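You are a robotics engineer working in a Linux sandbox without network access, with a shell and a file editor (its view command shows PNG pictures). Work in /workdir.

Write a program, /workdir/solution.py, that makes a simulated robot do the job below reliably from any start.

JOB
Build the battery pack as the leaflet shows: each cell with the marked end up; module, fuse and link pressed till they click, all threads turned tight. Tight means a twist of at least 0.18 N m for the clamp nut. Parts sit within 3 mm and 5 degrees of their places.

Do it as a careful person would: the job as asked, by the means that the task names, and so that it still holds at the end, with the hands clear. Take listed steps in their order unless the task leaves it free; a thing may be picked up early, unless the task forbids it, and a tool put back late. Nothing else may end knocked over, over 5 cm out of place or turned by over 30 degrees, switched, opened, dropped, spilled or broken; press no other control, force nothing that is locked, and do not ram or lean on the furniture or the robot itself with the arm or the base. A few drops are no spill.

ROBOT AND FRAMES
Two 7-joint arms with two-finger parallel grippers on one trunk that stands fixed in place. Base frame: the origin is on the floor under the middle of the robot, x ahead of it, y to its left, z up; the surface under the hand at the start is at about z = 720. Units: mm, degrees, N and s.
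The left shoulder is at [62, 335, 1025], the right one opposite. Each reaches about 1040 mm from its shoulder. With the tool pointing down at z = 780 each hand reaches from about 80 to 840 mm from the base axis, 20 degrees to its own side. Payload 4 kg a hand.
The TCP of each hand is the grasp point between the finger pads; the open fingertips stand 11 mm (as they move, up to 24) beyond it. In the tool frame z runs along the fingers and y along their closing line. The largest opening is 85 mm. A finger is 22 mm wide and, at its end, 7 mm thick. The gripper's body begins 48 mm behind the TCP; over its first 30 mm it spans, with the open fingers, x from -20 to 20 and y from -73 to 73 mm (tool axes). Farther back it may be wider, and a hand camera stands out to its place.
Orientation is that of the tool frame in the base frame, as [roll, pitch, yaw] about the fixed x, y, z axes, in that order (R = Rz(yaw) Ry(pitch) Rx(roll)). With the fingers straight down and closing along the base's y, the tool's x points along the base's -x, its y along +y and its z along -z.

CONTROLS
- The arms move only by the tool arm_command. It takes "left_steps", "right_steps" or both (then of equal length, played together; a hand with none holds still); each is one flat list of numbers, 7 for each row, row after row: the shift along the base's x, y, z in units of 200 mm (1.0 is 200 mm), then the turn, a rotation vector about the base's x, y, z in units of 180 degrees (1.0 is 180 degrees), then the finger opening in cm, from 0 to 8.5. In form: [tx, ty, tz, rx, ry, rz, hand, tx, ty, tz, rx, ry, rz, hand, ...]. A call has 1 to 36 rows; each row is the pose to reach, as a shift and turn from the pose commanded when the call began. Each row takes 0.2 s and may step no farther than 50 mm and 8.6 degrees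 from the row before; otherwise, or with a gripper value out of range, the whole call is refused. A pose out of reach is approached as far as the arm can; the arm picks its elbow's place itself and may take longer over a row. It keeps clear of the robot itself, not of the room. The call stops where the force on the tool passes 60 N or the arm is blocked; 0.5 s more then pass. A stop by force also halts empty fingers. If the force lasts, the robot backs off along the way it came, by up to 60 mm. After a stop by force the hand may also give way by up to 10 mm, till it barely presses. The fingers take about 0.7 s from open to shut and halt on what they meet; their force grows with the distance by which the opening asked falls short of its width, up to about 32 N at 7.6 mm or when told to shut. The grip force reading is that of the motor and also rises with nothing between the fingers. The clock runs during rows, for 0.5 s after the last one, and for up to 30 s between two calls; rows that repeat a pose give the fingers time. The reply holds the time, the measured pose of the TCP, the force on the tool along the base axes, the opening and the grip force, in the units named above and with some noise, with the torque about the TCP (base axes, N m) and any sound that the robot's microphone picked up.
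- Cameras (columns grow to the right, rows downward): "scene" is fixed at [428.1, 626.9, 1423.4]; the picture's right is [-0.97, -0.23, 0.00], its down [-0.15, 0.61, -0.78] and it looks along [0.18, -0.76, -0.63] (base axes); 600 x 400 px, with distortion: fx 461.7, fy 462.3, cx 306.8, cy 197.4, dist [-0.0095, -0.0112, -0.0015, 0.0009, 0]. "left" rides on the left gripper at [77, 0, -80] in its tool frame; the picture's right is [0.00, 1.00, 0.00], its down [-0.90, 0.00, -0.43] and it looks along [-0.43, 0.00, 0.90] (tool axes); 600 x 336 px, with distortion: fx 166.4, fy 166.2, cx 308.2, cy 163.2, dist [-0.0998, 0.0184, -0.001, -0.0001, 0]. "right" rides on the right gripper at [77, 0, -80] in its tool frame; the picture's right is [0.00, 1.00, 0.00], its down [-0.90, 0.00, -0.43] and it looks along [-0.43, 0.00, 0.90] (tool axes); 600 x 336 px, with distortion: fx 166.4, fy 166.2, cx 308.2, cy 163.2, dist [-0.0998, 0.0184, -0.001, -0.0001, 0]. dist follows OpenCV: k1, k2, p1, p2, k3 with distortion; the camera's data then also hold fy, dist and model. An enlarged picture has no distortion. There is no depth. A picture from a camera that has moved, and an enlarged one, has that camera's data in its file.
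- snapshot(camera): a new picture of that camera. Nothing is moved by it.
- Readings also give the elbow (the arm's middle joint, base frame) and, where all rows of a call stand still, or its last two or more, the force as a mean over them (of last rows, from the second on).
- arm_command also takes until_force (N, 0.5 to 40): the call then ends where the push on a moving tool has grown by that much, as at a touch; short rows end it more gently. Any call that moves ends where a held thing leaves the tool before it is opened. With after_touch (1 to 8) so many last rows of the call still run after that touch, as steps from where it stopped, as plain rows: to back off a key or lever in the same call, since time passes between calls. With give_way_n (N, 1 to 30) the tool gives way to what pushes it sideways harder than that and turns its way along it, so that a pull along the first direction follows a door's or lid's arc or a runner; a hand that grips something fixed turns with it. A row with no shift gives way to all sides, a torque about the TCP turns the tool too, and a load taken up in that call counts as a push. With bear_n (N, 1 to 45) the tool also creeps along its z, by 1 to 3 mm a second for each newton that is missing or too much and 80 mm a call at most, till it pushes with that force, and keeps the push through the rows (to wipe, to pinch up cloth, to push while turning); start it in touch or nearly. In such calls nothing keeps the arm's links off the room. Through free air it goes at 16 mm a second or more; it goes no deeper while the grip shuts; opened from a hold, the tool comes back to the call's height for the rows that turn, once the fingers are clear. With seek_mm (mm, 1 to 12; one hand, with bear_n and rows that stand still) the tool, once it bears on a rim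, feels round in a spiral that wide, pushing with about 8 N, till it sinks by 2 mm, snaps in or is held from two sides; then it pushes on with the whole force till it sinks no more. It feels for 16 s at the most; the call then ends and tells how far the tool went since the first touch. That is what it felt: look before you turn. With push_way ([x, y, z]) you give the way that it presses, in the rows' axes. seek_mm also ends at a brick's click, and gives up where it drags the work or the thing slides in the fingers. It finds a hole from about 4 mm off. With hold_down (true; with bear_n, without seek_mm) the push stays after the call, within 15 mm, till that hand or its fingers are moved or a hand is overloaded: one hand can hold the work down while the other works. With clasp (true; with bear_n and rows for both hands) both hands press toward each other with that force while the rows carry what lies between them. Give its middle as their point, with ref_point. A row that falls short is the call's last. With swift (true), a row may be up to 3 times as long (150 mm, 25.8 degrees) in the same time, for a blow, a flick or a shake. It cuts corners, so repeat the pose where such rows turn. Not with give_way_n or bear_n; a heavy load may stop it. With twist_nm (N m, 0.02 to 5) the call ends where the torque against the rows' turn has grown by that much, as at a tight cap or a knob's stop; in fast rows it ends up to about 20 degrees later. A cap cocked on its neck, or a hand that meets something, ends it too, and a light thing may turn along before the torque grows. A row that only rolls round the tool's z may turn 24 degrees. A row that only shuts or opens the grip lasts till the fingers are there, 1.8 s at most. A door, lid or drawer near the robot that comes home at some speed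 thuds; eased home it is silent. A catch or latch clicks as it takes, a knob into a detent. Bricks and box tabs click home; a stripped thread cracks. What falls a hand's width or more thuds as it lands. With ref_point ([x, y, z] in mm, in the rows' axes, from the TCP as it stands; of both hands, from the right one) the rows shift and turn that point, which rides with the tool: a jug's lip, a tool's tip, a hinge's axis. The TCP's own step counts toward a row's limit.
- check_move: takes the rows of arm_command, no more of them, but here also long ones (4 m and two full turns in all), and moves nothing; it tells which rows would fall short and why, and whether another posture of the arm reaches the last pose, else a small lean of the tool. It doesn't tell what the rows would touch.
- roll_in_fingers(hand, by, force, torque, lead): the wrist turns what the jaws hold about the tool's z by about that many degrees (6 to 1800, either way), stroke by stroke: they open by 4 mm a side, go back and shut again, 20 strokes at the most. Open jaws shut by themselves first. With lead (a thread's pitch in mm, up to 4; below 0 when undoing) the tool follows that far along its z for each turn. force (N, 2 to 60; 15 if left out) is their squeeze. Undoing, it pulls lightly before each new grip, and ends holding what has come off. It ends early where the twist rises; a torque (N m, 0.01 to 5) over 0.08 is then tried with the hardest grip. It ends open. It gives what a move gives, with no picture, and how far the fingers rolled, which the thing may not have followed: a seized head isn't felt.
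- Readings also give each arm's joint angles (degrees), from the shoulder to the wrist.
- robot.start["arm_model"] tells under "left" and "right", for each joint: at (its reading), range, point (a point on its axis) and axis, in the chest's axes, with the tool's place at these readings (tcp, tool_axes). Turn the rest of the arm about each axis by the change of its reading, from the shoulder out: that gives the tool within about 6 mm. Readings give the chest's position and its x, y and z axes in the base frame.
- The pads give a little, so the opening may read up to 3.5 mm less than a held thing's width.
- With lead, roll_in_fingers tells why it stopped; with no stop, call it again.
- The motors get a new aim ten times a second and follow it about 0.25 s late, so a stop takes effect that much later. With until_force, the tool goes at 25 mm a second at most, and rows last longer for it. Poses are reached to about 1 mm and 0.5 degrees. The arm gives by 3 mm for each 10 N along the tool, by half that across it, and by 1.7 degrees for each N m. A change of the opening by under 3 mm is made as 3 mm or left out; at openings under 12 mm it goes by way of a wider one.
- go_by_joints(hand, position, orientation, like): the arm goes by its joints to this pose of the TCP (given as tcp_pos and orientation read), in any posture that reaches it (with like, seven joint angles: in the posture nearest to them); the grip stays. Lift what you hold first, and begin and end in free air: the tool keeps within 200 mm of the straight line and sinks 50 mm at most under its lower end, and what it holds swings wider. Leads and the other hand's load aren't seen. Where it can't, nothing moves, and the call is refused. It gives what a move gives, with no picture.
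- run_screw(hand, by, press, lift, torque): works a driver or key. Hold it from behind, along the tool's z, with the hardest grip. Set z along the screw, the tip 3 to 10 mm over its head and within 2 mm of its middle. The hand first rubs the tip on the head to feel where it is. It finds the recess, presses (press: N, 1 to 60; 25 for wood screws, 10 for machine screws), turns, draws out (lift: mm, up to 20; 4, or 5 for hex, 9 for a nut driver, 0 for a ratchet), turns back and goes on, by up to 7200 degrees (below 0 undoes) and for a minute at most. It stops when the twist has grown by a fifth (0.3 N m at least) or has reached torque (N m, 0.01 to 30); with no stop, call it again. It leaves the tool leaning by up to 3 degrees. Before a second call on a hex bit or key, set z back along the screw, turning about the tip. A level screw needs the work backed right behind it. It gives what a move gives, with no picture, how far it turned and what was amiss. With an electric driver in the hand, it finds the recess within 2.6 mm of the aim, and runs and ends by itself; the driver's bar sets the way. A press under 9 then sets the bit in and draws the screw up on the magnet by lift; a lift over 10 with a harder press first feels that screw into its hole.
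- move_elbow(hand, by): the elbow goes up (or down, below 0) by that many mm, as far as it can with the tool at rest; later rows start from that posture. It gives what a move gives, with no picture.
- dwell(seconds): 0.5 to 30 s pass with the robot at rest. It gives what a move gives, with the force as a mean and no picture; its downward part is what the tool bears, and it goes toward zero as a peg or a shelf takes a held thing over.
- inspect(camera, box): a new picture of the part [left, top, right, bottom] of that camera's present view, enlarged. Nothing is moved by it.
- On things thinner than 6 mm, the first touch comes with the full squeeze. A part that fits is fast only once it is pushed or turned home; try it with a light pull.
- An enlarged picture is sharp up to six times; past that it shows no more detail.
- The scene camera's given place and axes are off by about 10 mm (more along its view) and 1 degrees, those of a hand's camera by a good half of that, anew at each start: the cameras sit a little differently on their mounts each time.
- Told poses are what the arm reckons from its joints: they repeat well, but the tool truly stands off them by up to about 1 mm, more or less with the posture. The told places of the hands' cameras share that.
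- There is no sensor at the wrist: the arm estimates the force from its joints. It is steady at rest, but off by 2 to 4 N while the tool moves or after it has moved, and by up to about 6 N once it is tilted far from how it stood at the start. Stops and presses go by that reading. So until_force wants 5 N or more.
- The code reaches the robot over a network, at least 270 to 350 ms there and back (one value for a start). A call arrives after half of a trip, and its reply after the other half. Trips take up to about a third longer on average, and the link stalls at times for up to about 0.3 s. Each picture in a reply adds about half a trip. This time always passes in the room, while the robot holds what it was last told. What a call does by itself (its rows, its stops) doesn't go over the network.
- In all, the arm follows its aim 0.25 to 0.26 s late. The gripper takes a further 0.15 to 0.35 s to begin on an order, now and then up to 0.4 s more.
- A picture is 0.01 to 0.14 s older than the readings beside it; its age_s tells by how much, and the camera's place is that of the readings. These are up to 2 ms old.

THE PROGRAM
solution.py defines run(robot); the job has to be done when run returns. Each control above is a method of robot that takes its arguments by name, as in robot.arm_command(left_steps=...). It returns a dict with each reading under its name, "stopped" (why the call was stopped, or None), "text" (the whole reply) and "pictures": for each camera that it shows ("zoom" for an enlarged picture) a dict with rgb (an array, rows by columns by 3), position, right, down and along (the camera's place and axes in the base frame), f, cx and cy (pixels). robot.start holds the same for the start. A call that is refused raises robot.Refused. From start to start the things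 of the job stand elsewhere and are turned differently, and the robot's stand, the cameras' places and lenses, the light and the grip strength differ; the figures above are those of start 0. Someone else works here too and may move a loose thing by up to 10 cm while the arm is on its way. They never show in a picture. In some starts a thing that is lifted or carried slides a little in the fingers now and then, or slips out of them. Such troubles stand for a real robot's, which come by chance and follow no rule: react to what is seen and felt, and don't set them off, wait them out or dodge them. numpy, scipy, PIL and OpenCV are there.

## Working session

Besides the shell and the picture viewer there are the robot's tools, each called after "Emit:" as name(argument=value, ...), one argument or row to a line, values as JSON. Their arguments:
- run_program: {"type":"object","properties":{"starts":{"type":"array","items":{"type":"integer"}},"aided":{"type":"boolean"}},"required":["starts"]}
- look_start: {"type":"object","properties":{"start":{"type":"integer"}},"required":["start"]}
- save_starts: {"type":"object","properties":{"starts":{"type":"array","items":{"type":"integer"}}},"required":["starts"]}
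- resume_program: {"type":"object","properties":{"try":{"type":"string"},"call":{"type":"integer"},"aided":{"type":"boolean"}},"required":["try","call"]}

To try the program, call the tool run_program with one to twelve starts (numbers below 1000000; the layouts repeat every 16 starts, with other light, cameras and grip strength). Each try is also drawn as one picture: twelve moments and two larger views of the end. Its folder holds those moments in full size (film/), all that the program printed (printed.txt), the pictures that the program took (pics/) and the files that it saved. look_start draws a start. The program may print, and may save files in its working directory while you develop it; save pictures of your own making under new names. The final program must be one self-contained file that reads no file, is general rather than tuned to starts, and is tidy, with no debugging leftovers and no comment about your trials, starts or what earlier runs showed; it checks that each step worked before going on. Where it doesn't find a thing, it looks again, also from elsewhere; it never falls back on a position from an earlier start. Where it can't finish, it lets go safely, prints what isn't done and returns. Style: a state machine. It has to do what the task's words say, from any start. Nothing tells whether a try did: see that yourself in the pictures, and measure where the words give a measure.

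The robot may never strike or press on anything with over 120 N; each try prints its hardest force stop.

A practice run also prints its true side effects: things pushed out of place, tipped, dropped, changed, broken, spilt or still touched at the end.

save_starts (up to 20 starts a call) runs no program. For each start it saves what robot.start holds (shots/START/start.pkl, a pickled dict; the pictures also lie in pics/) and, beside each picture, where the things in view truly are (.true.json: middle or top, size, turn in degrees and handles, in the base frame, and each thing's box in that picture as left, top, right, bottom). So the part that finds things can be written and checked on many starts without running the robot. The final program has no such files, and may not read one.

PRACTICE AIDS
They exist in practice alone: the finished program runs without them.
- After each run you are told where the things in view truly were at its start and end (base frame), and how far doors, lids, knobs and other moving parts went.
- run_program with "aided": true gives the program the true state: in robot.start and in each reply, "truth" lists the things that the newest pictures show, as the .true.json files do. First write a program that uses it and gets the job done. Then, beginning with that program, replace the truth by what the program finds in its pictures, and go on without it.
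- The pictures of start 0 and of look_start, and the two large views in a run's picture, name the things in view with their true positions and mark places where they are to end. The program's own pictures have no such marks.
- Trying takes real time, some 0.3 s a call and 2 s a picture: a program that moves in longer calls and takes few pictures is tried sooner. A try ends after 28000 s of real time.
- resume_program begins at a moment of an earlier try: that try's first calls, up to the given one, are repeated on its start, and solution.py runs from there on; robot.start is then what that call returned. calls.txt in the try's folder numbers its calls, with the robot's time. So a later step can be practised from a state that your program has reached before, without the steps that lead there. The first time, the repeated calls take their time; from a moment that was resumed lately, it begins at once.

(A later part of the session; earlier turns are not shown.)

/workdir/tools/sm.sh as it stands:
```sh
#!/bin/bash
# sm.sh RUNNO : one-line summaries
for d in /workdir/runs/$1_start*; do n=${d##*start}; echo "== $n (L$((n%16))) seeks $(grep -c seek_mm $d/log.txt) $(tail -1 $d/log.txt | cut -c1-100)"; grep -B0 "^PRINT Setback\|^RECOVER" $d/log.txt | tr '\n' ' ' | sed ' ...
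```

```bash
cd /workdir; cat src/a_base.py src/b_parts.py src/c_view.py
```

```text
"""Builds the battery pack with two arms, guided by their hand cameras.

Lengths are in mm, angles in degrees, forces in N. A pose is a 4 x 4 matrix. The cradle's frame
lies in the middle of its label: x points from the sockets to the cells, y along the row, z up.
"""
import itertools
import re
from collections import Counter
from dataclasses import dataclass, field, replace
from functools import cached_property

import cv2
import numpy as np
from numpy.linalg import inv, norm
from scipy.optimize import least_squares
from scipy.spatial import cKDTree
from scipy.spatial.transform import Rotation

TABLE = 720.0
UP = np.array([0.0, 0.0, 1.0])
NO_POINTS = np.zeros((0, 3))


class Setback(Exception):
    """A step did not work; the state machine looks round and tries again."""


# ---------------------------------------------------------------- geometry

def frame(x=0.0, y=0.0, z=0.0, roll=0.0, pitch=0.0, yaw=0.0):
    pose = np.eye(4)
    pose[:3, :3] = Rotation.from_euler("xyz", [roll, pitch, yaw], degrees=True).as_matrix()
    pose[:3, 3] = x, y, z
    return pose


def pointing(point, yaw=0.0, lean=0.0):
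    """Tool pose with the fingers down; a positive lean lowers the camera's side."""
    return frame(*point, pitch=180 - lean, yaw=yaw)


def apply(pose, points):
    return np.asarray(points, float) @ pose[:3, :3].T + pose[:3, 3]


def shifted(pose, shift):
    pose = pose.copy()
    pose[:3, 3] += shift
    return pose


def stepped(pose, step):
    """The pose shifted by step[:3] and turned about its own origin by the rotation vector step[3:]."""
    pose = shifted(pose, step[:3])
    pose[:3, :3] = cv2.Rodrigues(np.radians(np.asarray(step[3:], float)))[0] @ pose[:3, :3]
    return pose


def step_between(start, end):
    turn = Rotation.from_matrix(end[:3, :3] @ start[:3, :3].T).as_rotvec(degrees=True)
    return np.r_[end[:3, 3] - start[:3, 3], turn]


def unit(vectors):
    return vectors / np.maximum(norm(vectors, axis=-1, keepdims=True), 1e-9)


def dot(a, b):
    return np.sum(a * b, axis=-1)


def angle(a, b):
    return np.degrees(np.arccos(np.clip(dot(unit(a), unit(b)), -1, 1)))


def angle_about(axis, a, b):
    return np.degrees(np.arctan2(dot(axis, np.cross(a, b)), dot(a, b)))


def heading(pose):
    return np.degrees(np.arctan2(pose[1, 0], pose[0, 0]))


def spaced(low, high, gap):
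    return np.linspace(low, high, int(np.ceil((high - low) / gap)) + 1)


def grid(*axes):
    return np.stack(np.meshgrid(*axes, indexing="ij"), -1).reshape(-1, len(axes)).astype(float)


def sample(items, most):
    return items[np.random.default_rng(0).permutation(len(items))[:most]]


def excess(value, start, span):
    """A penalty that begins at start and is 1 a span further on."""
    return np.maximum((value - start) / span, 0) ** 2


# ---------------------------------------------------------------- the gripper's shape

def tip_length(opening):
    """How far the fingertips stand beyond the TCP."""
    return np.interp(opening, [0, 20, 40, 60, 85], [24.3, 24.3, 22.8, 19.0, 11.0])


def gripper_boxes(opening, stroke=0.0):
    """Low and high corners of boxes round the gripper as it shuts by the stroke; the pads come first."""
    tip, inner = tip_length(opening - stroke), opening / 2
    finger = [[(-11, inner - stroke / 2, tip - 38), (11, inner + 7.5, tip)],
              [(-7, inner, tip - 38), (7, inner + 12.5, tip - 6.5)],
              [(-14.5, inner, tip - 50), (14.5, inner + 32, tip - 38)],
              [(-20, max(inner - 8, 0), -50), (20, inner + 20, tip - 44)],
              [(-8, inner, -88), (8, max(63, inner + 34), tip - 50)]]
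    both = [box for (x0, y0, z0), (x1, y1, z1) in finger
            for box in ([(x0, y0, z0), (x1, y1, z1)], [(x0, -y1, z0), (x1, -y0, z1)])]
    body = [[(-20, -42, -100), (20, 42, -48)], [(-38, -38, -140), (38, 38, -100)],
            [(-46, -46, -310), (46, 46, -140)], [(-55, -25, -118), (-20, 25, -82)],
            [(20, -21, -118), (98, 21, -83)], [(35, -47, -165), (80, 47, -140)]]
    return np.array(both + body, float)


def gripper_points(opening):
    return np.vstack([grid(*[spaced(low, high, 8) for low, high in box.T]) for box in gripper_boxes(opening)])


def bounds(points):
    """The box round the points, as a list of one box."""
    return np.array([[points.min(axis=0), points.max(axis=0)]])


def box_corners(boxes):
    picks = np.array(list(itertools.product((0, 1), repeat=3)))
    return boxes[:, picks, np.arange(3)].reshape(-1, 3)


def box_distance(boxes, points):
    """The smallest distance between any box and any point; negative inside."""
    if not len(points):
        return np.inf
    beyond = np.maximum(boxes[:, None, 0] - points, points - boxes[:, None, 1])
    return (norm(np.maximum(beyond, 0), axis=2) + np.minimum(beyond.max(axis=2), 0)).min()


def crosses(boxes, eye, points):
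    """Which lines of sight from the eye to the points pass through a box."""
    rays = np.where(np.abs(points - eye) < 1e-6, 1e-6, points - eye)
    cuts = (boxes[:, None] - eye) / rays[None, :, None]
    enter, leave = cuts.min(axis=2).max(axis=2), cuts.max(axis=2).min(axis=2)
    return ((enter < leave) & (enter < 1) & (leave > 0)).any(axis=0)


# ---------------------------------------------------------------- the parts' shapes

# Hue range, saturation range and value range of each colour once the mat has its known tint.
COLOURS = {
    "red": ((-20, 11), (0.42, 1), (0.1, 2)), "orange": ((11, 33), (0.6, 1), (0.2, 2)),
    "yellow": ((40, 66), (0.6, 1), (0.07, 2)), "wood": ((22, 50), (0.25, 0.6), (0.25, 2)),
    "green": ((95, 175), (0.28, 1), (0.1, 2)), "blue": ((216, 243), (0.4, 1), (0.16, 2)),
    "purple": ((246, 295), (0.3, 1), (0.12, 2)), "mat": ((190, 228), (0.2, 0.5), (0.33, 2)),
    "pale": ((-60, 300), (0, 0.2), (0.36, 2)), "dark": ((-60, 300), (0, 1), (0, 0.3)),
}
COLOUR_CODE = {name: code for code, name in enumerate(COLOURS, 1)}
VIVID = [COLOUR_CODE[name] for name in ("red", "orange", "yellow", "green", "blue", "purple")]
MAT_TINT = np.array([110.0, 140.0, 165.0])


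class Solid:
    """An upright convex prism of one colour."""

    def __init__(self, outline, bottom, top, colour):
        self.outline, self.bottom, self.top, self.colour = np.array(outline, float), bottom, top, colour
        self.corners = np.array([(*point, z) for z in (bottom, top) for point in self.outline])
        self.sides = np.roll(self.outline, -1, axis=0) - self.outline
        flanks = unit(np.c_[self.sides[:, 1], -self.sides[:, 0]])
        self.normals = np.vstack([np.c_[flanks, np.zeros(len(flanks))], UP, -UP])
        self.offsets = np.r_[dot(flanks, self.outline), top, -bottom]

    def depth(self, points):
        """How deep the points lie in the solid; negative outside."""
        return (self.offsets - points @ self.normals.T).min(axis=1)

    def entry(self, eye, rays):
        """After how many of its lengths each ray from the eye enters the solid; infinite if it misses."""
        slope = rays @ self.normals.T
        cuts = (self.offsets - self.normals @ eye) / np.where(np.abs(slope) < 1e-9, 1e-9, slope)
        enter, leave = np.where(slope < 0, cuts, 0).max(axis=1), np.where(slope < 0, np.inf, cuts).min(axis=1)
        return np.where(enter < leave, enter, np.inf)

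    def grazed(self, eye, rays):
        """Whether each ray from the eye meets the solid so slantwise that this mirrors what lies beyond."""
        points = eye + np.minimum(self.entry(eye, rays), 1e3)[:, None] * rays
        faces = np.argmin(self.offsets - points @ self.normals.T, axis=1)
        return (self.depth(points) > -0.01) & (dot(self.normals[faces], unit(rays)) > -0.3)

    def skin(self, gap, inset=0.0):
        """Points on the surface with their normals, at least inset from the rims."""
        lengths = np.r_[0, np.cumsum(norm(self.sides, axis=1))]
        along = spaced(0, lengths[-1], gap)[:-1] + inset if inset or len(self.sides) > 4 else np.concatenate(
            [spaced(low, high, gap)[:-1] for low, high in zip(lengths, lengths[1:])])
        side = np.minimum(np.searchsorted(lengths, along, "right") - 1, len(self.sides) - 1)
        rim = self.outline[side] + unit(self.sides[side]) * (along - lengths[side])[:, None]
        heights = spaced(self.bottom + inset, self.top - inset, gap) if self.top - self.bottom >= 2 * inset else []
        face = grid(*[spaced(low + inset, max(high - inset, low + inset), gap)
                      for low, high in zip(self.outline.min(axis=0), self.outline.max(axis=0))])
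        face = face[(self.offsets[:-2] - face @ self.normals[:-2, :2].T).min(axis=1) > inset - 0.01]
        layers = [(rim, z, self.normals[side]) for z in heights]
        layers += [(face, self.top, [UP] * len(face)), (face, self.bottom, [-UP] * len(face))]
        return (np.vstack([np.c_[flat, np.full(len(flat), z)] for flat, z, _ in layers]),
                np.vstack([np.reshape(normals, (-1, 3)) for _, _, normals in layers]))


def block(length, width, bottom, top, colour, x=0.0, y=0.0):
    corners = np.array([(-1, -1), (1, -1), (1, 1), (-1, 1)]) * (length / 2, width / 2)
    return Solid(corners + (x, y), bottom, top, colour)


def rod(diameter, bottom, top, colour, x=0.0, y=0.0):
    turns = np.radians(np.arange(0, 360, 15))
    return Solid(np.c_[np.cos(turns), np.sin(turns)] * diameter / 2 + (x, y), bottom, top, colour)


@dataclass(eq=False)
class Kind:
    """What a part looks like. Its frame has z up when it is built in; the first solid is its body."""
    name: str
    solids: list
    period: float = 180.0                       # it is the same after this turn about z; 0 if it is round
    holes: list = field(default_factory=list)   # upright holes, as solids
    gap: float = 4.0                            # spacing of the points whose colours are compared
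    buried: float = -np.inf                     # below this level it may be hidden in a hole
    rests: list = field(default_factory=list)   # how it is found lying: pitch, and height over the table
    lookalikes: list = field(default_factory=lambda: [np.eye(4)])   # turns that leave its outline the same
    pins: bool = False                          # whether the solids after its body are pins

    @property
    def colour(self):
        return self.solids[0].colour

    @cached_property
    def corners(self):
        return np.vstack([solid.corners for solid in self.solids])

    @cached_property
    def points(self):
        """Points all over the part, for keeping the gripper clear of it."""
        return np.vstack([solid.skin(4.0)[0] for solid in self.solids])

    @cached_property
    def spots(self):
        """Points of known colour on the outside, their normals and their colour codes."""
        found = []
        for solid in (solid for solid in self.solids if solid.colour):
            points, normals = solid.skin(min(self.gap, np.ptp(solid.corners, axis=0).max() / 5), 1.5)
            covered = [other.depth(points + normals * 0.3) > 0 for other in self.solids if other is not solid]
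            covered += [hole.depth(points) > -1.5 for hole in self.holes]
            keep = ~np.any(covered + [np.zeros(len(points), bool)], axis=0)
            found.append(np.c_[points, normals, np.full(len(points), COLOUR_CODE[solid.colour])][keep])
        found = np.vstack(found)
        return found[:, :3], found[:, 3:6], found[:, 6].astype(int)

    @cached_property
    def halo(self):
        """Points a little way off the body, where its colour must not show when seen across their normals."""
        points, normals = self.solids[0].skin(2 * self.gap)
        points = points + 6 * normals
        keep = np.all([solid.depth(points) < -3 for solid in self.solids if solid.colour], axis=0)
        if self.size[2] < 2:
            return points[keep & (normals[:, 2] == 0)], normals[keep & (normals[:, 2] == 0)] * 0.55
        return points[keep], normals[keep]

    @cached_property
    def spins(self):
        return np.array([frame(yaw=yaw) for yaw in np.arange(0, 360, self.period or 15)])

    @cached_property
    def size(self):
        return np.ptp(self.solids[0].corners, axis=0)

    @property
    def long(self):
        return bool(self.size[1] > 100)

    def colours_along(self, eye, rays):
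        """The code of the colour that each ray from the eye meets first; 0 for none. Pins mirror their body."""
        entries = [np.full(len(rays), 1e9)] + [solid.entry(eye, rays) for solid in self.solids]
        codes = [COLOUR_CODE.get(self.colour if self.pins else solid.colour, 0) for solid in self.solids]
        return np.array([0] + codes)[np.argmin(entries, axis=0)]

    def turns(self, pitch):
        """The ways in which it can lie with this pitch, as far as they look different."""
        if not self.period and pitch % 180 == 0:
            return [frame(pitch=pitch)]
        step = 4 if self.long else 15
        return [frame(pitch=pitch, yaw=yaw) for yaw in range(0, 180 if self.period == 180 else 360, step)]

    def stages(self, pose):
        """The pitches and heights at which it can be set down, those nearest to this pose first; a rod also lies."""
        level = sorted((rest for rest in self.rests[::-1] if rest[0] % 90 == 0), key=lambda rest: -rest[1])
        found = sorted(dict(level).items(), key=lambda rest: abs(rest[0] - angle(pose[:3, 2], UP)))
        return found + [(90, self.size[0] / 2)] * bool(self.size[2] > 2 * self.size[0] and not self.period)

    def clearance(self, pose):
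        """How far its lowest point lies under its origin."""
        return -(self.corners @ pose[2, :3]).min()

    @cached_property
    def falls(self):
        """How it may lie after a fall, on the table or on other things: heights, and the turns to try at each."""
        pitches = np.arange(-180, 180, 30) if self.long or self.period == 360 else np.arange(0, 181, 18)
        lowest = {pitch: self.clearance(frame(pitch=pitch)) for pitch in pitches}
        return [(height, [turn for pitch in pitches if -4 < height - lowest[pitch] < 32 for turn in self.turns(pitch)])
                for height in np.arange(min(lowest.values()), 46, 6.5)]


SLOT_Y = (np.arange(8) - 3.5) * 24.0
POSTS = (-107.0, 107.0)
ROW_X, POST_TOP, BLOCK_TOP, PLATE = 22.0, 79.0, 24.0, 12.0

CRADLE = Kind("cradle", period=360, gap=7, solids=[
    *[block(12, 21, -0.1, 0.1, "red", 0, y) for y in SLOT_Y[1::2]],
    *[block(0.2, 21, 8, 20, "red", 8, y) for y in SLOT_Y[1::2]],
    block(14, 26, 0, 10.8, "yellow", -25, -75), block(14, 36, 0, 12.6, None, -25, -12),
    block(11, 36, 0, 7.7, None, -25, 60), block(90, 240, -PLATE, -0.1, "dark", 2),
    block(28, 196, 0, BLOCK_TOP, None, ROW_X + 0.1),
    *[rod(5.8, 0, POST_TOP, None, ROW_X, y) for y in POSTS]])
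CELL = Kind(
    "cell", period=0, gap=5, buried=-12, rests=[(0, 32.5), (0, 38.5), (180, 32.5), (180, 38.5)],
    solids=[rod(18.4, -23, 23, "green"), rod(18.4, 23, 30, "red"), rod(18.4, -30, -23, "dark"),
            rod(18.4, 30, 31.5, "green"), rod(18.4, -32.3, -30, "green"), rod(15.3, 31.5, 31.7, "red"),
            rod(6.4, 31.7, 32.5, None), rod(13.8, -32.5, -32.3, "pale")])
CLAMP = Kind(
    "clamp", gap=9, rests=[(0, 12.5)],
    solids=[block(26.8, 231.6, -2.5, 0, "orange"), block(26, 194.5, -12.7, -2.5, "orange")],
    holes=[*[rod(11, -13, 0, None, 0, y) for y in SLOT_Y], *[rod(7.2, -3, 0, None, 0, y) for y in POSTS]])
STRIP = Kind(
    "contact strip", gap=7, rests=[(0, 4.5), (0, 14), (-24, 10.5), (24, 10.5), (-42, 10), (42, 10)],
    solids=[block(26.2, 231.8, -0.1, 0, "green"), block(26, 231.6, -1.6, -0.1, None), block(20, 15, 0, 12, "pale"),
            *[block(10, 34, 0, 0.1, None, 0, y) for y in (-72, -24, 24, 72)],
            *[rod(6, -4.5, -1.6, None, 0, y) for y in SLOT_Y]],
    holes=[rod(7.2, -1.6, 0, None, 0, y) for y in POSTS])
NUT = Kind(
    "nut", period=0, rests=[(0, 9.7)],
    solids=[rod(25.5, -4.8, 4.8, "purple"), rod(12, -9.8, -4.8, None)], holes=[rod(6.7, -10, 5, None)])
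MODULE = Kind(
    "guard module", period=360, gap=3, rests=[(0, 8.3), (-35, 8.5), (35, 8.5)], lookalikes=[frame(), frame(yaw=180)],
    solids=[block(24, 46, -1.6, 0, "blue"), block(17, 24, 0, 9.1, None, 0, -6), block(17, 24, 9.1, 9.2, "pale", 0, -6),
            Solid([(-12, 23), (-12, 14), (-3, 23)], 0, 0.1, "pale"), block(5, 29.5, -8.4, -1.6, None)])
FUSE = Kind(
    "fuse", rests=[(90, 4.5)], lookalikes=[frame(), frame(roll=180)], pins=True,
    solids=[block(8.6, 28.6, -9.4, 9.4, "red"), *[block(0.8, 8, -20.5, -9.4, None, 0, y) for y in (-8, 8)]])
LINK = Kind(
    "link", rests=[(90, 6)], lookalikes=[frame(roll=roll) for roll in (0, 90, 180, 270)], pins=True,
    solids=[block(11.2, 21.4, -10.5, 10.5, "yellow"), *[rod(3.6, -20.5, -10.5, None, 0, y) for y in (-5.5, 5.5)]])

# ---------------------------------------------------------------- pictures

HIDDEN = 255


def picture_pose(picture):
    pose = np.eye(4)
    axes = np.array([picture["right"], picture["down"], picture["along"]]).T
    pose[:3, :3], pose[:3, 3] = Rotation.from_matrix(axes).as_matrix(), picture["position"]
    return pose


class Camera:
    """A hand camera: where it is said to sit, the measured correction to that, and its colour cast."""

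    def __init__(self, picture, tool):
        self.f, self.centre = picture["f"], np.array([picture["cx"], picture["cy"]])
        self.distortion = picture["dist"][:2]
        self.size = np.array(picture["rgb"].shape[1::-1], float)
        self.told = inv(tool) @ picture_pose(picture)
        self.correction = np.eye(4)
        self.gain = np.ones(3)
        self.offset = np.eye(4)     # the true tool in the frame that its arm reckons
        self.rise = 0.0             # and how much higher that arm stands

    def true_tool(self, told):
        return shifted(told @ self.offset, UP * self.rise)

    @property
    def on_tool(self):
        return self.told @ self.correction

    def box_round(self, tool, points):
        local = apply(inv(tool @ self.on_tool), points)
        flat = np.clip(local[:, :2] / np.maximum(local[:, 2:], 1), -2, 2)
        radius = np.minimum(dot(flat, flat), 4)[:, None]
        pixels = self.centre + self.f * flat * (1 + self.distortion[0] * radius + self.distortion[1] * radius ** 2)
        low, high = np.clip(pixels.min(axis=0), 0, self.size), np.clip(pixels.max(axis=0), 0, self.size)
        half = np.clip((high - low) / 2 + 2, self.size / 12, self.size / 2)
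        middle = np.clip((low + high) / 2, half, self.size - half)
        return np.clip(np.r_[middle - half, middle + half], 0, np.r_[self.size, self.size])


class View:
    """An undistorted picture, with the pose and the opening of the hand that took it."""

    def __init__(self, picture, camera, opening):
        self.rgb, self.f, self.centre = picture["rgb"], picture["f"], np.array([picture["cx"], picture["cy"]])
        self.camera, self.told, self.opening = camera, picture_pose(picture), opening

    @property
    def tool(self):
        return self.camera.true_tool(self.told @ inv(self.camera.told))

    @property
    def pose(self):
        return self.tool @ self.camera.on_tool

    def project(self, points):
        pose = self.pose
        local = (points - pose[:3, 3]) @ pose[:3, :3]
        return self.centre + self.f * local[..., :2] / np.maximum(local[..., 2:], 1e-3)

    def shows(self, points, margin=0.0):
        """Which points lie in the picture, or no more than margin outside it."""
        half = np.array(self.rgb.shape[1::-1]) / 2
        depth = (points - self.pose[:3, 3]) @ self.pose[:3, 2]
        outside = (np.abs(self.project(points) - half) - half).max(axis=1)
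        return (depth > 30) & (outside * depth < margin * self.f)

    @cached_property
    def colours(self):
        """The colour code of each pixel; 0 for none of the known ones, HIDDEN behind the fingers."""
        tinted = cv2.GaussianBlur(self.rgb.astype(np.float32), (0, 0), 0.7) * np.float32(self.camera.gain / 255)
        hsv = cv2.cvtColor(tinted, cv2.COLOR_RGB2HSV)
        hsv[..., 0] = (hsv[..., 0] + 60) % 360 - 60
        codes = np.zeros(hsv.shape[:2], np.uint8)
        for name, ranges in reversed(COLOURS.items()):
            codes[cv2.inRange(hsv, *np.transpose(ranges)) > 0] = COLOUR_CODE[name]
        for box in gripper_boxes(self.opening)[:6] + [[-1.0] * 3, [1.0] * 3]:
            pixels = self.project(apply(self.tool, box_corners(box[None])))
            cv2.fillConvexPoly(codes, cv2.convexHull(pixels.round().astype(np.int32)), HIDDEN)
        return np.pad(codes[1:-1, 1:-1], 1, constant_values=HIDDEN)

    def refresh(self):
        """To be called when the camera's calibration has changed."""
        self.__dict__.pop("colours", None)

    def colour_at(self, pixels):
        height, width = self.colours.shape
        return self.colours[np.clip(pixels[..., 1] + 0.5, 0, height - 1).astype(int),
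                            np.clip(pixels[..., 0] + 0.5, 0, width - 1).astype(int)]

    def rgb_at(self, pixels):
        return cv2.remap(self.rgb, pixels.astype(np.float32), None, cv2.INTER_LINEAR).astype(np.float32)


def balance_colours(camera, views):
    """Sets the camera's gains so that the mat, the commonest bluish thing on the bench, has its tint."""
    bench = grid(spaced(500, 760, 6), spaced(-350, 300, 6), [TABLE])
    seen = np.vstack([view.rgb_at(view.project(bench)[None])[0] for view in views])
    seen = seen[seen.sum(axis=1) > 120]
    blueness = (seen[:, 2] - seen[:, 0]) / seen.sum(axis=1)
    camera.gain = MAT_TINT / np.median(seen[blueness > np.median(blueness)], axis=0)
```

```bash
cd /workdir; tools/sm.sh 051 2>&1 | cut -c1-220 | head -120; cat tools/hs.py | head -40; cat tools/lg.sh; cat tools/devrun.py
```

```text
== 480 (L0) seeks 1 END t2636 ['link']
   fetch: the nut is not where it was -- RECOVER #428 t985 
== 481 (L1) seeks 1 END t1722 []
== 482 (L2) seeks 8 END t2569 ['link']
   work_in: the contact strip stopped 4.2 mm over its seat -- RECOVER #352 t658 -- 
   work_in: the contact strip stopped 4.1 mm over its seat -- RECOVER #368 t689 -- 
   work_in: the guard module stopped 7.9 mm over its seat -- RECOVER #575 t1494 -- 
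   work_in: the guard module stopped 8.0 mm over its seat -- RECOVER #591 t1539 -- 
   work_in: the guard module stopped 7.3 mm over its seat -- RECOVER #607 t1584 -- RECOVER #617 t1603 -- 
   fetch: the fingers shut to 0 mm, not to 24 mm -- RECOVER #708 t1760 
== 484 (L4) seeks 3 END t2577 ['link']
   fetch: the fingers shut to 0 mm, not to 24 mm -- RECOVER #550 t1484 -- 
   work_in: the guard module stopped 6.1 mm over its seat -- RECOVER #650 t1648 
== 485 (L5) seeks 3 END t1845 ['fuse', 'link']
   work_in: the fuse has gone astray beside its socket -- RECOVER #599 t1652 -- 
   set_down: the fuse came down on something -- RECOVER #607 t1669 -- 
   recover: the left arm was held up: stopped in row 4 (left hand): the held thing left the tool; the commanded pose is now the measured one -- RECOVER #610 t1672 -- 
   survey: the cradle was not seen -- RECOVER #642 t1723 -- 
   survey: the cradle was not seen -- RECOVER #673 t1764 -- 
   survey: the cradle was not seen -- RECOVER #704 t1804 -- 
   survey: the cradle was not seen -- RECOVER #735 t1845 
== 488 (L8) seeks 3 END t1752 []
   fetch: the right arm was held up: stopped in row 6 (right hand): the held thing left the tool; the commanded pose is now the measured one -- RECOVER #143 t247 
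== 489 (L9) seeks 0 END t2344 ['link']
   fetch: the fingers shut to 0 mm, not to 15 mm -- RECOVER #344 t679 
== 491 (L11) seeks 2 END t2171 ['fuse', 'link']
   fetch: the right arm was held up: stopped in row 6 (right hand): the held thing left the tool; the commanded pose is now the measured one -- RECOVER #139 t238 -- 
   fetch: the fingers shut to 0 mm, not to 25 mm -- RECOVER #497 t949 -- 
   work_in: the fuse has gone astray beside its socket -- RECOVER #787 t1948 -- 
   set_down: the fuse came down on something -- RECOVER #795 t1967 -- 
   set_down: the left arm was held up: stopped in row 4 (left hand): the force on the tool passed its limit at 60 N (the readings are from after the stop); the commanded pose is now the measured one -
   survey: the cradle was not seen -- RECOVER #845 t2044 -- 
   survey: the cradle was not seen -- RECOVER #876 t2088 -- 
   survey: the cradle was not seen -- RECOVER #907 t2130 -- 
   survey: the cradle was not seen -- RECOVER #938 t2171 
== 492 (L12) seeks 5 END t2415 ['link']
   insert: the right arm was held up: stopped in row 9 (right hand): the held thing left the tool; the commanded pose is now the measured one -- RECOVER #214 t401 -- 
   drag: the fingertips did not come down where they should -- RECOVER #724 t1885 
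== 506 (L10) seeks 0 END t285 ['cell 1 (plus up)', 'cell 3 (plus up)', 'cell 5 (plus up)', 'cell 7 (plus up)', 'cell 2 (m
== 522 (L10) seeks 0 END t349 ['cell 1 (plus up)', 'cell 3 (plus up)', 'cell 5 (plus up)', 'cell 7 (plus up)', 'cell 2 (m
== 538 (L10) seeks 0 END t247 ['cell 1 (plus up)', 'cell 3 (plus up)', 'cell 5 (plus up)', 'cell 7 (plus up)', 'cell 2 (m
"""hs.py RUNNO PATTERN: one line of heights per insert"""
import sys,re,glob
for f in sorted(glob.glob(f'/workdir/runs/{sys.argv[1]}*/log.txt')):
    on=False; out=''; st=''
    for l in open(f):
        if l.startswith('FETCH'):
            on=bool(re.search(sys.argv[2],l.split('>')[1].split('[')[0])); head=f.split('/')[-2][-3:]+' '+l.split('>')[1].split('[')[0][:9]+' '+l.split()[-1].split(':')[0]
        if re.match('[A-Z_]+ #',l):
            st=l.split()[0]
            if st=='INSERT' and on: out+='\n'+head; first=True
            if st=='PRESS_HOME' and on: out+=' HOME'
            if st=='CHECK_SEAT' and on: out+=' CHECK'
        if on and l.startswith('PRINT'): out+=' !'+l.split(': ',1)[-1][:50].strip()
        if on and l.startswith('  #') and st in('INSERT','WORK_IN','PRESS','PRESS_HOME'):
            m=re.search(r'S\[([^]]*)\]([\d.]+)deg',l); o=re.search(r'over ([-\d.]+)',l); b=re.search(r"bear_n': (\d+)",l)
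            tag='s' if 'seek' in l else 'r' if 'rock' in l else 'b%s:'%b[1] if b else 't' if 'until' in l else ''
            if m and tag:
                v=[float(x) for x in m[1].split()]
                if tag!='t' or 'stopped' in l or ' e[' in l and v[2]<5: out+=' %s%.1f'%(tag,v[2])+('/%s'%m[2] if float(m[2])>1 else '')+('(%.0f,%.0f)'%(v[0],v[1]) if tag=='s' else '')
            elif o and tag: out+=' %s%s'%(tag,o[1])
            if 'heard' in l: out+='*'
    if out: print(out[1:])
#!/bin/bash
# lg.sh RUNGLOB FROMCALL [TOCALL]: compact log
f=$(ls -d /workdir/runs/$1*/log.txt | head -1)
python3 - $f ${2:-0} ${3:-99999} <<'P'
import sys,re
n=0
for l in open(sys.argv[1]):
    k=re.search(r'#(\d+)',l)
    if k: n=int(k.group(1))
    if int(sys.argv[2])<=n<=int(sys.argv[3]):
        l=re.sub(r'(left|right) joints allow a turn about the tool.s z of: \[.*?\]( \|)?','',l.rstrip()); l=re.sub(r' +',' ',l).replace('[ ','[').replace(' ]',']').replace("'",'').replace('the force on the tool changed by as much as was asked','TOUCH').replace('until_force: ','uf'); l=re.sub(r'; the commanded pose[^|]*','',l); l=re.sub(r'stopped in row (\d+) \(\w+ hand\)',r'STOP\1',l)
        print(l[:330])
P
"""Dev harness: logs calls, views and fits; checkpoints the Builder at each state; resumes."""
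import sys,os,pickle,types,time,re,json,traceback
sys.path.insert(0,'/workdir/tools')
from dev import source
import numpy as np
np.set_printoptions(precision=2,suppress=True,linewidth=200)
def module(text=None):
    m=types.ModuleType('cur'); sys.modules['cur']=m; text=text or source(); exec(compile(text,'cur.py','exec'),m.__dict__); return m
def shared(m):
    d={('kind',k.name):k for k in m.GRIPS}
    d.update({('grip',k.name,i):g for k in m.GRIPS for i,g in enumerate(m.GRIPS[k])}); return d
def dump(m,obj,path,robot=None):
    ids={id(v):k for k,v in shared(m).items()}
    if robot is not None: ids[id(robot)]=('robot',)
    class P(pickle.Pickler):
        def persistent_id(s,o): return ids.get(id(o))
    with open(path,'wb') as f: P(f,4).dump(obj)
def load(m,path,robot=None):
    m.Camera.offset=np.eye(4); m.Bench.covered=m.NO_POINTS
    d=shared(m); d[('robot',)]=robot
    class U(pickle.Unpickler):
        def persistent_load(s,k): return d.get(tuple(k))
    return U(open(path,'rb')).load()
class Proxy:
    def __init__(s,r,log,n=0): s.r,s.log,s.n=r,log,n; s.start=r.start; s.Refused=r.Refused; s.truth=r.start.get('truth'); s.t=0
    def note(s,h,rep): return ''
    def __getattr__(s,name):
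        def call(**k):
            s.n+=1
            try: rep=getattr(s.r,name)(**k)
            except s.r.Refused as e: s.log('  #%d %s REFUSED %s'%(s.n,name,e)); raise
            s.t=rep.get('time_s',s.t)
            if rep.get('truth'): s.truth=rep['truth']
            if name in('inspect','check_move'):
                if 'fall short' in rep['text']: s.log('  #%d check: %s'%(s.n,rep['text'][:200].replace('\n',' ')))
                return rep
            h=k.get('hand') or ('left' if 'left_steps' in k else 'right')
            o={a:b for a,b in k.items() if not a.endswith('steps') and a not in('hand','like','orientation','push_way')}
            if 'bear_n' in o and len(k.get(h+'_steps',[]))==19*7: o={'rock':8}
            extra=[l for l in rep['text'].split('\n') if not re.match(r'(time_s|left_|right_|chest)',l) and l.strip() and 'joints allow' not in l]
            s.log('  #%d t%.0f %s %s%s p%s w%.1f F%s %s %s'%(s.n,s.t,h[0],'' if name=='arm_command' else name,o or '',np.array(rep[h+'_tcp_pos']),rep[h+'_width'],np.array(rep[h+'_force']).round().astype(int),s.note(h,rep),' | '.join(extra)[:400]))
            if name=='roll_in_fingers' or 'heard' in rep['text'] or 'leaves' in rep['text'] or 'left the' in rep['text']:
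                s.n+=1; T=s.r.snapshot(camera='scene').get('truth') or []
                s.log('    tq',rep[h+'_wrist_torque'],[(t['name'].split()[-1],[int(c) for c in t['centre']],t['tilt'] if t['name']!='pack cradle' else t['yaw']) for t in T if (t['name']!='pack cell' and t['centre'][2]>738) or (t['name']=='pack cell' and t['tilt'] not in (0,180,1,179))])
            rep.pop('pictures',None); return rep
        return call
def run(robot):
    text=source(); open('cur.py','w').write(text); m=module(text); F=open('log.txt','w')
    def log(*a): print(*a,file=F,flush=True)
    opt=json.load(open('/workdir/tools/opt.json')); os.makedirs('ck',exist_ok=True); os.makedirs('fits',exist_ok=True)
    px=Proxy(robot,log,opt.get('call',0))
    if opt.get('resume'):
        b,name=load(m,'/workdir/runs/%s/ck/%d.pkl'%(opt['resume'],opt['call']),px)
        name=opt.get('as',name)
        for old,new in zip(b.world.seats,m.leaflet()):
            if not(old.filled and old.kind is m.NUT): old.pose=new.pose
            old.rim,old.side,old.mouth=new.rim,new.side,new.mouth; old.__dict__.setdefault('fast',False); old.__dict__.setdefault('run_down',0.0)
        st=px.start; px.start=pickle.load(open('/workdir/shots/3/start.pkl','rb')); fresh=m.Builder(px); px.start=st
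        for h_ in b.hands:
            if 'label_height' in h_.__dict__:
                h_.camera.rise=732-h_.__dict__.pop('label_height'); h_.aim[2,3]+=h_.camera.rise; h_.calibrated=True
        for o_,n_ in [(b,fresh),(b.world,fresh.world)]+list(zip(b.hands,fresh.hands)):
            for k_,v_ in n_.__dict__.items(): o_.__dict__.setdefault(k_,v_)
        w_=b.world.bench; w_.wood=w_.wood[m.cKDTree(b.world.cradle.points[:,:2]).query(w_.wood[:,:2])[0]>4]
    else: b,name=m.Builder(px),'unfold'
    m.LOG,m.PX=log,px
    def truth(*names):
        px.n+=1; T=robot.snapshot(camera='scene').get('truth') or []
        log('    TRUTH',[(t['name'].split()[-1],t['centre'],t['yaw'],t['tilt']) for t in T if t['name'].split()[-1] in names])
    m.TRUTH=truth
    if opt.get('patch'): exec(open('/workdir/tools/'+opt['patch']).read(),m.__dict__)
    def note(h,rep):
        hand=b.hands[h=='right']; pose=hand.camera.true_tool(m.frame(*rep[h+'_tcp_pos'],*rep[h+'_orientation'])); mv=b.move
        f=sys._getframe(); out=''; st=None
        while f:
            if f.f_code.co_name=='follow' and 'part' in f.f_locals: out+='e%s'%np.array2string(m.step_between(f.f_locals['part'][-1],pose)[:3],precision=1)
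            if f.f_code.co_name in('insert','work_in','press','press_home','release') and 'hand' in f.f_locals: st=f
            f=f.f_back
        if st and st.f_code.co_name=='press_home' and 'hold' in st.f_locals: out+=' over %.1f'%(pose[2,3]-st.f_locals['hold'].tool[2,3])
        elif st and mv.seat and hand is b.hand and b.held is not None:
            d=m.step_between(mv.within,m.inv(b.world.cradle.pose)@pose@b.held)
            if d[2]<40: out+=' S%s%.1fdeg,y%.1f'%(np.array2string(d[:3],precision=1),np.linalg.norm(d[3:5]),d[5])
        return out
    px.note=note
    def wrapfit(fn):
        f=getattr(m,fn)
        def g(kind,views,guess,play,*a,**k):
            r=f(kind,views,guess,play,*a,**k)
            if len(views)<=3 and not(fn=='fit_outline' and sys._getframe(1).f_code.co_name=='fit_part'):
                g.n+=1; tag='%d_%s%d'%(px.n,fn[4],g.n); who=sys._getframe(1).f_code.co_name
                ax=a[0] if a and fn=='fit_outline' else np.eye(3); st=m.step_between(guess,r[0]); st=np.r_[st[:3]@ax,st[3:]@ax]
                c=m.apply(r[0],(kind.corners.min(0)+kind.corners.max(0))/2); tr=[t for t in px.truth or [] if t['name'].endswith(kind.name.split()[-1])]
                t=min(tr,key=lambda t:np.linalg.norm(t['centre']-c)) if tr else None
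                log('  fit',tag,who,kind.name,'step',st,np.array(r[1:]),'err %s tilt %.1f/%s'%(c-t['centre'],m.angle(r[0][:3,2],m.UP),t['tilt']) if t else '')
                for v in views: v.__dict__.pop('colours',None) if False else None
                dump(m,dict(kind=kind,views=[{k_:x for k_,x in v.__dict__.items() if k_!='colours'} for v in views],guess=guess,play=play,a=a,k=k,r=r,truth=t,who=who),'fits/%s.pkl'%tag)
            return r
        g.n=0; setattr(m,fn,g)
    wrapfit('fit_outline'); wrapfit('fit_part')
    sl=m.sight_label
    def sight(view,near):
        r=sl(view,near); log('  label',None if r is None else (len(r[1]),m.step_between(near,r[0])[[0,1,2,5]]))
        if r is None or len(r[1])<7: dump(m,dict(view={k_:x for k_,x in view.__dict__.items() if k_!='colours'},near=near),'fits/%d_label.pkl'%px.n)
        return r
    m.sight_label=sight
    def desc(h): return '%s%+d/%d:%.1f'%(h.hand.name[0],h.grip.lean,(m.swing_and_twist(h.tool)[1]+180)%360-180,h.cost)
    def hook(state):
        nm=state.__name__; mv=b.move
        log('%s #%d t%.0f'%(nm.upper(),px.n,px.t),*(['%s>%s'%(mv.part.kind.name,mv.seat.name if mv.seat else mv.place.pose[:2,3]),mv.part.pose[:3,3],desc(mv.pick),desc(mv.place)] if nm in('fetch','draw_cradle') else []))
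        if nm in('choose','insert','hand_over','carry','peel','recover','tighten','press','press_home','screw_on') and not os.path.exists('ck/%d.pkl'%px.n): dump(m,(b,nm),'ck/%d.pkl'%px.n,px)
        if b.setbacks>opt.get('setbacks',6) or px.t>opt.get('until',3900): return False
        if nm=='choose' and sum(s.filled for s in b.world.seats)>=opt.get('stop',99): return False
        return True
    def pr(*a):
        log('PRINT',*a); print(*a); e=sys.exc_info()[1]
        if isinstance(e,(ValueError,IndexError)): log(traceback.format_exc()); b.setbacks=99
        if e: log('  truth',[(t['name'].split()[-1],[int(c) for c in t['centre']],t['tilt']) for t in px.truth or []])
    m.print=pr
    states=[n for n in vars(m.Builder) if n in m.STATES] if hasattr(m,'STATES') else opt['states']
    for n in states:
        def mk(f):
            def w(self):
                if sys._getframe(1).f_code.co_name=='run' and not hook(f): return None
                return f(self)
            w.__name__=f.__name__; return w
        setattr(m.Builder,n,mk(getattr(m.Builder,n)))
    if name!='unfold':
        uf=m.Builder.unfold
        def first(self): m.Builder.unfold=uf; return getattr(self,name)
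        m.Builder.unfold=first
    try: b.run()
    except Exception: log(traceback.format_exc()); print(traceback.format_exc()[-600:])
    log('END t%.0f'%px.t,[s.name for s in b.world.seats if not s.filled])
```

```bash
cd /workdir; python3 tools/hs.py 051 'strip|module|fuse|link' | cut -c1-260; echo; python3 tools/hs.py 048 'strip|module|fuse|link' | cut -c1-260
```

```text
480 contact s r-30/175 t0.0 b9:0.1
480 guard mod r-15/174 t5.9 r3.7 b12:3.4/1.1 b17:-0.0*
480 fuse  l+45/174 t10.6 r10.5 s4.8(1,0) r3.6 b12:3.5/1.2 b18:3.3 HOME t5.3 b20:0.8* !link
481 contact s r+15/1 t0.0 b9:0.0
481 guard mod r-15/179 t6.2 r5.6 b12:4.6/1.1 b17:0.7*
481 fuse  r+45/179 t7.2 r6.0 b12:6.0/1.4 b18:5.3 HOME t5.3 b20:4.7 b32:0.6*
481 link  r-55/0 t0.8 b9:0.8 b12:0.8 b18:0.7 HOME t1.7 b20:1.4 b32:0.4* !PRINT The battery pack is built.
482 contact s l-30/179 t10.5 r10.4 s4.7/1.4(3,4) r4.3/1.9 !the contact strip stopped 4.2 mm over its seat
482 contact s l-30/179 t10.2 r10.1 s4.5(1,3) r4.0 !the contact strip stopped 4.1 mm over its seat
482 contact s l-30/179 t9.6 r9.6 s-1.6(-2,4) b9:-1.5
482 guard mod r-15/178 t8.3 r8.0 s7.8(0,1) r7.9 !the guard module stopped 7.9 mm over its seat
482 guard mod r-15/178 t8.3 r8.0 s7.9(0,1) r8.0 !the guard module stopped 8.0 mm over its seat
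482 guard mod r-15/178 t7.9 r7.4 s7.1(0,1) r7.4 !the guard module stopped 7.3 mm over its seat !the fingers shut to 0 mm, not to 24 mm
482 guard mod r+15/-1 t6.1 r5.7 b12:5.7 b17:5.5 b22:5.0 b27:2.8 b32:-0.3*
482 fuse  r+45/178 t7.0 r6.0 b12:5.9/1.2 b18:2.0* !link
484 contact s l+30/-2 t0.8 b9:0.7 !the fingers shut to 0 mm, not to 24 mm
484 guard mod r-15/176 t6.7 r6.1 !the guard module stopped 6.1 mm over its seat
484 guard mod r-15/176 t6.8 r6.0 b12:6.0/1.1 b17:4.1 b22:4.0 b27:3.6 b32:-0.4*
484 fuse  r+45/176 t8.5 r5.8 b12:5.8/1.2 b18:5.2 HOME t6.0 b20:5.4 b32:1.3* !link
485 contact s r-15/178 t-1.4 b9:-1.5
485 guard mod r+0/177 t3.7 r2.4 b12:-0.7*
485 fuse  l+45/176 t10.1 r10.1 s3.7(2,3) !the fuse has gone astray beside its socket !the fuse came down on something !the left arm was held up: stopped in row 4 (left h !the cradle was not seen !the cradle was not seen !the cradle was not seen !the cradle was
488 contact s r+15/-4 t0.3 b9:0.3
488 guard mod l-15/174 t6.5 r6.4 s4.2(1,1) r4.1 b12:4.3 b17:2.5 b22:1.9 b27:-2.0*
488 fuse  l-55/-5 t11.1 r10.9 s5.0(3,0) r3.3 b12:3.3/1.4 b18:-0.4*
488 link  r-45/-6 t1.6 b9:1.6 b12:1.3/1.1 b18:0.1* !PRINT The battery pack is built.
!the fingers shut to 0 mm, not to 15 mm
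489 contact s l-30/174 t10.6 r-0.4
489 guard mod r-15/173 t6.0 r3.2 b12:0.4*
489 fuse  r+45/173 t8.4 r5.4 b12:5.3/1.2 b18:4.8 HOME t4.6 b20:4.5 b32:0.2* !link
491 contact s r-15/179 t-0.6 b9:-0.5
491 guard mod r+0/179 t5.4 r4.6 b12:4.5 b17:3.1 b22:2.9 b27:-0.8*
491 fuse  l+45/179 t9.1 r9.1 s1.7/1.2(1,3) !the fuse has gone astray beside its socket !the fuse came down on something !the left arm was held up: stopped in row 4 (left h !the cradle was not seen !the cradle was not seen !the cradle was not seen !the cradle w
492 contact s r-15/-178 t-0.2 b9:-0.1
492 guard mod r-15/-179 t4.9 r1.6 b12:1.5 b17:-1.8*
492 fuse  r-45/0 t4.7 r3.0 b12:1.8 b18:0.1* !the fingertips did not come down where they should !link

464 contact s r-30/175 t-0.5 b9:-0.5
464 guard mod r-15/176 t5.3 r4.9 b12:0.9/1.2*
464 fuse  l-55/-3 t10.4 r10.4 s3.6(2,0) r1.8 b12:1.8 b18:0.6/1.1 HOME t3.0 b20:1.1*
464 link  l-55/-3 t-0.0 b9:-0.1 b12:-0.2 b18:-0.3 HOME t2.0 b20:1.1 b32:0.7* !PRINT The battery pack is built.
465 contact s r+15/3 t0.5 b9:0.5 !the fingers shut to 0 mm, not to 24 mm
465 guard mod r+30/2 t8.8 r9.0 s6.8(3,12) r6.7 b12:6.6 b17:6.6 b22:6.4 b27:5.5 b32:4.5 CHECK !the guard module is not in its seat !the fingers shut to 0 mm, not to 24 mm !the fingers shut to 30 mm, not to 24 mm !the fingers shut to 0 mm, not to 24 mm !the fing
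466 contact s l-30/-179 t11.1 r11.3 s-0.0(-3,1) b9:0.1
466 guard mod r+15/0 t6.2 r5.5 b12:5.5 b17:4.2 b22:0.4*
466 fuse  r-55/0 t5.4 r3.6 b12:2.8 b18:0.7*
466 link  l-55/0 t9.4 r9.6 s1.7(-2,2) b9:1.4 b12:1.3/1.1 b18:0.3* !PRINT The battery pack is built.
467 contact s r-15/176 t1.2 b9:1.1
467 guard mod r+15/-5 t7.3 r6.1 b12:5.8 b17:5.6 b22:3.5 b27:3.0 b32:-0.6*
467 fuse  r-45/-5 t7.3 r5.3 b12:5.3/1.5 b18:5.1 HOME t5.2 b20:4.7 b32:0.7*
467 link  l-55/-5 t8.8 r8.7 s1.0(2,0) b9:0.8 b12:0.7 b18:0.6 HOME t2.0 b20:1.2 b32:0.5* !PRINT The battery pack is built.
468 contact s l+30/0 t0.1 b9:-0.0
468 guard mod r-15/178 t5.9 r5.4 b12:5.2/1.2 b17:4.6 b22:-0.3*
468 fuse  r-55/-1 t5.7 r3.4 b12:0.8/1.2*
468 link  l-55/-1 t9.0 r9.0 s1.4/1.1(-1,1) b9:1.2/1.1 b12:1.0/1.1 b18:0.9 HOME t1.6 b20:0.3* !PRINT The battery pack is built.
469 contact s r-15/178 t-0.9 b9:-0.9
469 guard mod r+0/176 t7.2 r7.2 s6.1(-0,-1) r5.8 b12:5.9 b17:5.7 b22:3.7 b27:3.6 b32:3.2 HOME t4.1 b20:3.6 b32:1.0*
469 fuse  l-55/-3 t12.4 r12.3 s1.6/1.1(4,2) b9:1.5 b12:1.9 b18:1.8 CHECK !the fuse is not where it was !no way was found to bring the fuse to its seat
470 contact s l+15/1 t0.5 b9:0.5
470 guard mod l+0/-179 t7.5 r7.3 s5.5/1.3(-2,1) r5.4/1.1 b12:5.6 b17:5.3 b22:3.9 b27:3.6 b32:-0.4*
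470 fuse  r+45/-179 t13.3 r7.3 b12:6.7/1.1 b18:2.3*
470 link  r-45/0 t8.0 r8.2 s0.5(-3,-1) b9:0.3 b12:0.2/1.1 b18:-0.5* !PRINT The battery pack is built.
471 contact s l-30/175 t12.4 r12.3 s0.9/1.1(-1,4) b9:0.9
471 guard mod r+15/-5 t6.3 r5.0 b12:4.1/1.4 b17:3.1 b22:0.1*
471 fuse  r+45/174 t12.6 r12.5 s6.3(-0,2) r4.5/1.3 b12:4.4/1.5 b18:0.7*
471 link  r-55/-5 t1.7 b9:1.6 b12:1.5/1.1 b18:0.4* !PRINT The battery pack is built.
472 contact s r+15/-4 t-1.5 b9:-1.6
477 contact s l+15/0 t-0.4 b9:-0.5
477 guard mod l+0/-179 t8.2 r8.1 s4.9(-1,-2) r4.2 b12:4.1 b17:4.0 b22:3.5 b27:0.0*
477 fuse  r-55/0 t8.3 r3.9*
477 link  r-55/0 t9.3 r2.2 b12:2.1 b18:1.1* !PRINT The battery pack is built.
478 contact s l-15/179 t11.0 r10.9 s0.0(-2,2) b9:0.0
478 guard mod r-15/179 t5.8 r5.4 b12:5.4 b17:4.9 b22:-0.2*
478 fuse  r-55/0 t11.0 r4.0 b12:4.0/1.2 b18:0.0*
478 link  l-55/0 t9.2 r9.0 s1.3(-1,2) b9:1.1 b12:0.8 b18:-0.3* !PRINT The battery pack is built.
479 contact s l+30/0 t0.2 b9:0.2
479 guard mod r+15/-7 t9.6 r9.8 s8.4(2,7) r8.4 !the guard module stopped 8.3 mm over its seat
479 guard mod r+15/-7 t8.8 r8.8 s7.0(6,3) r7.0 b12:6.8/1.2 b17:6.7 b22:4.8 b27:4.4 b32:1.2*
479 fuse  r-45/-8 t12.4 r12.6/1.2 s6.7(-2,-1) r4.6 b12:3.1/1.2 b18:0.7*
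479 link  r-55/-11 t0.7 b9:0.6 b12:0.4 b18:-0.5* !PRINT The battery pack is built.
```

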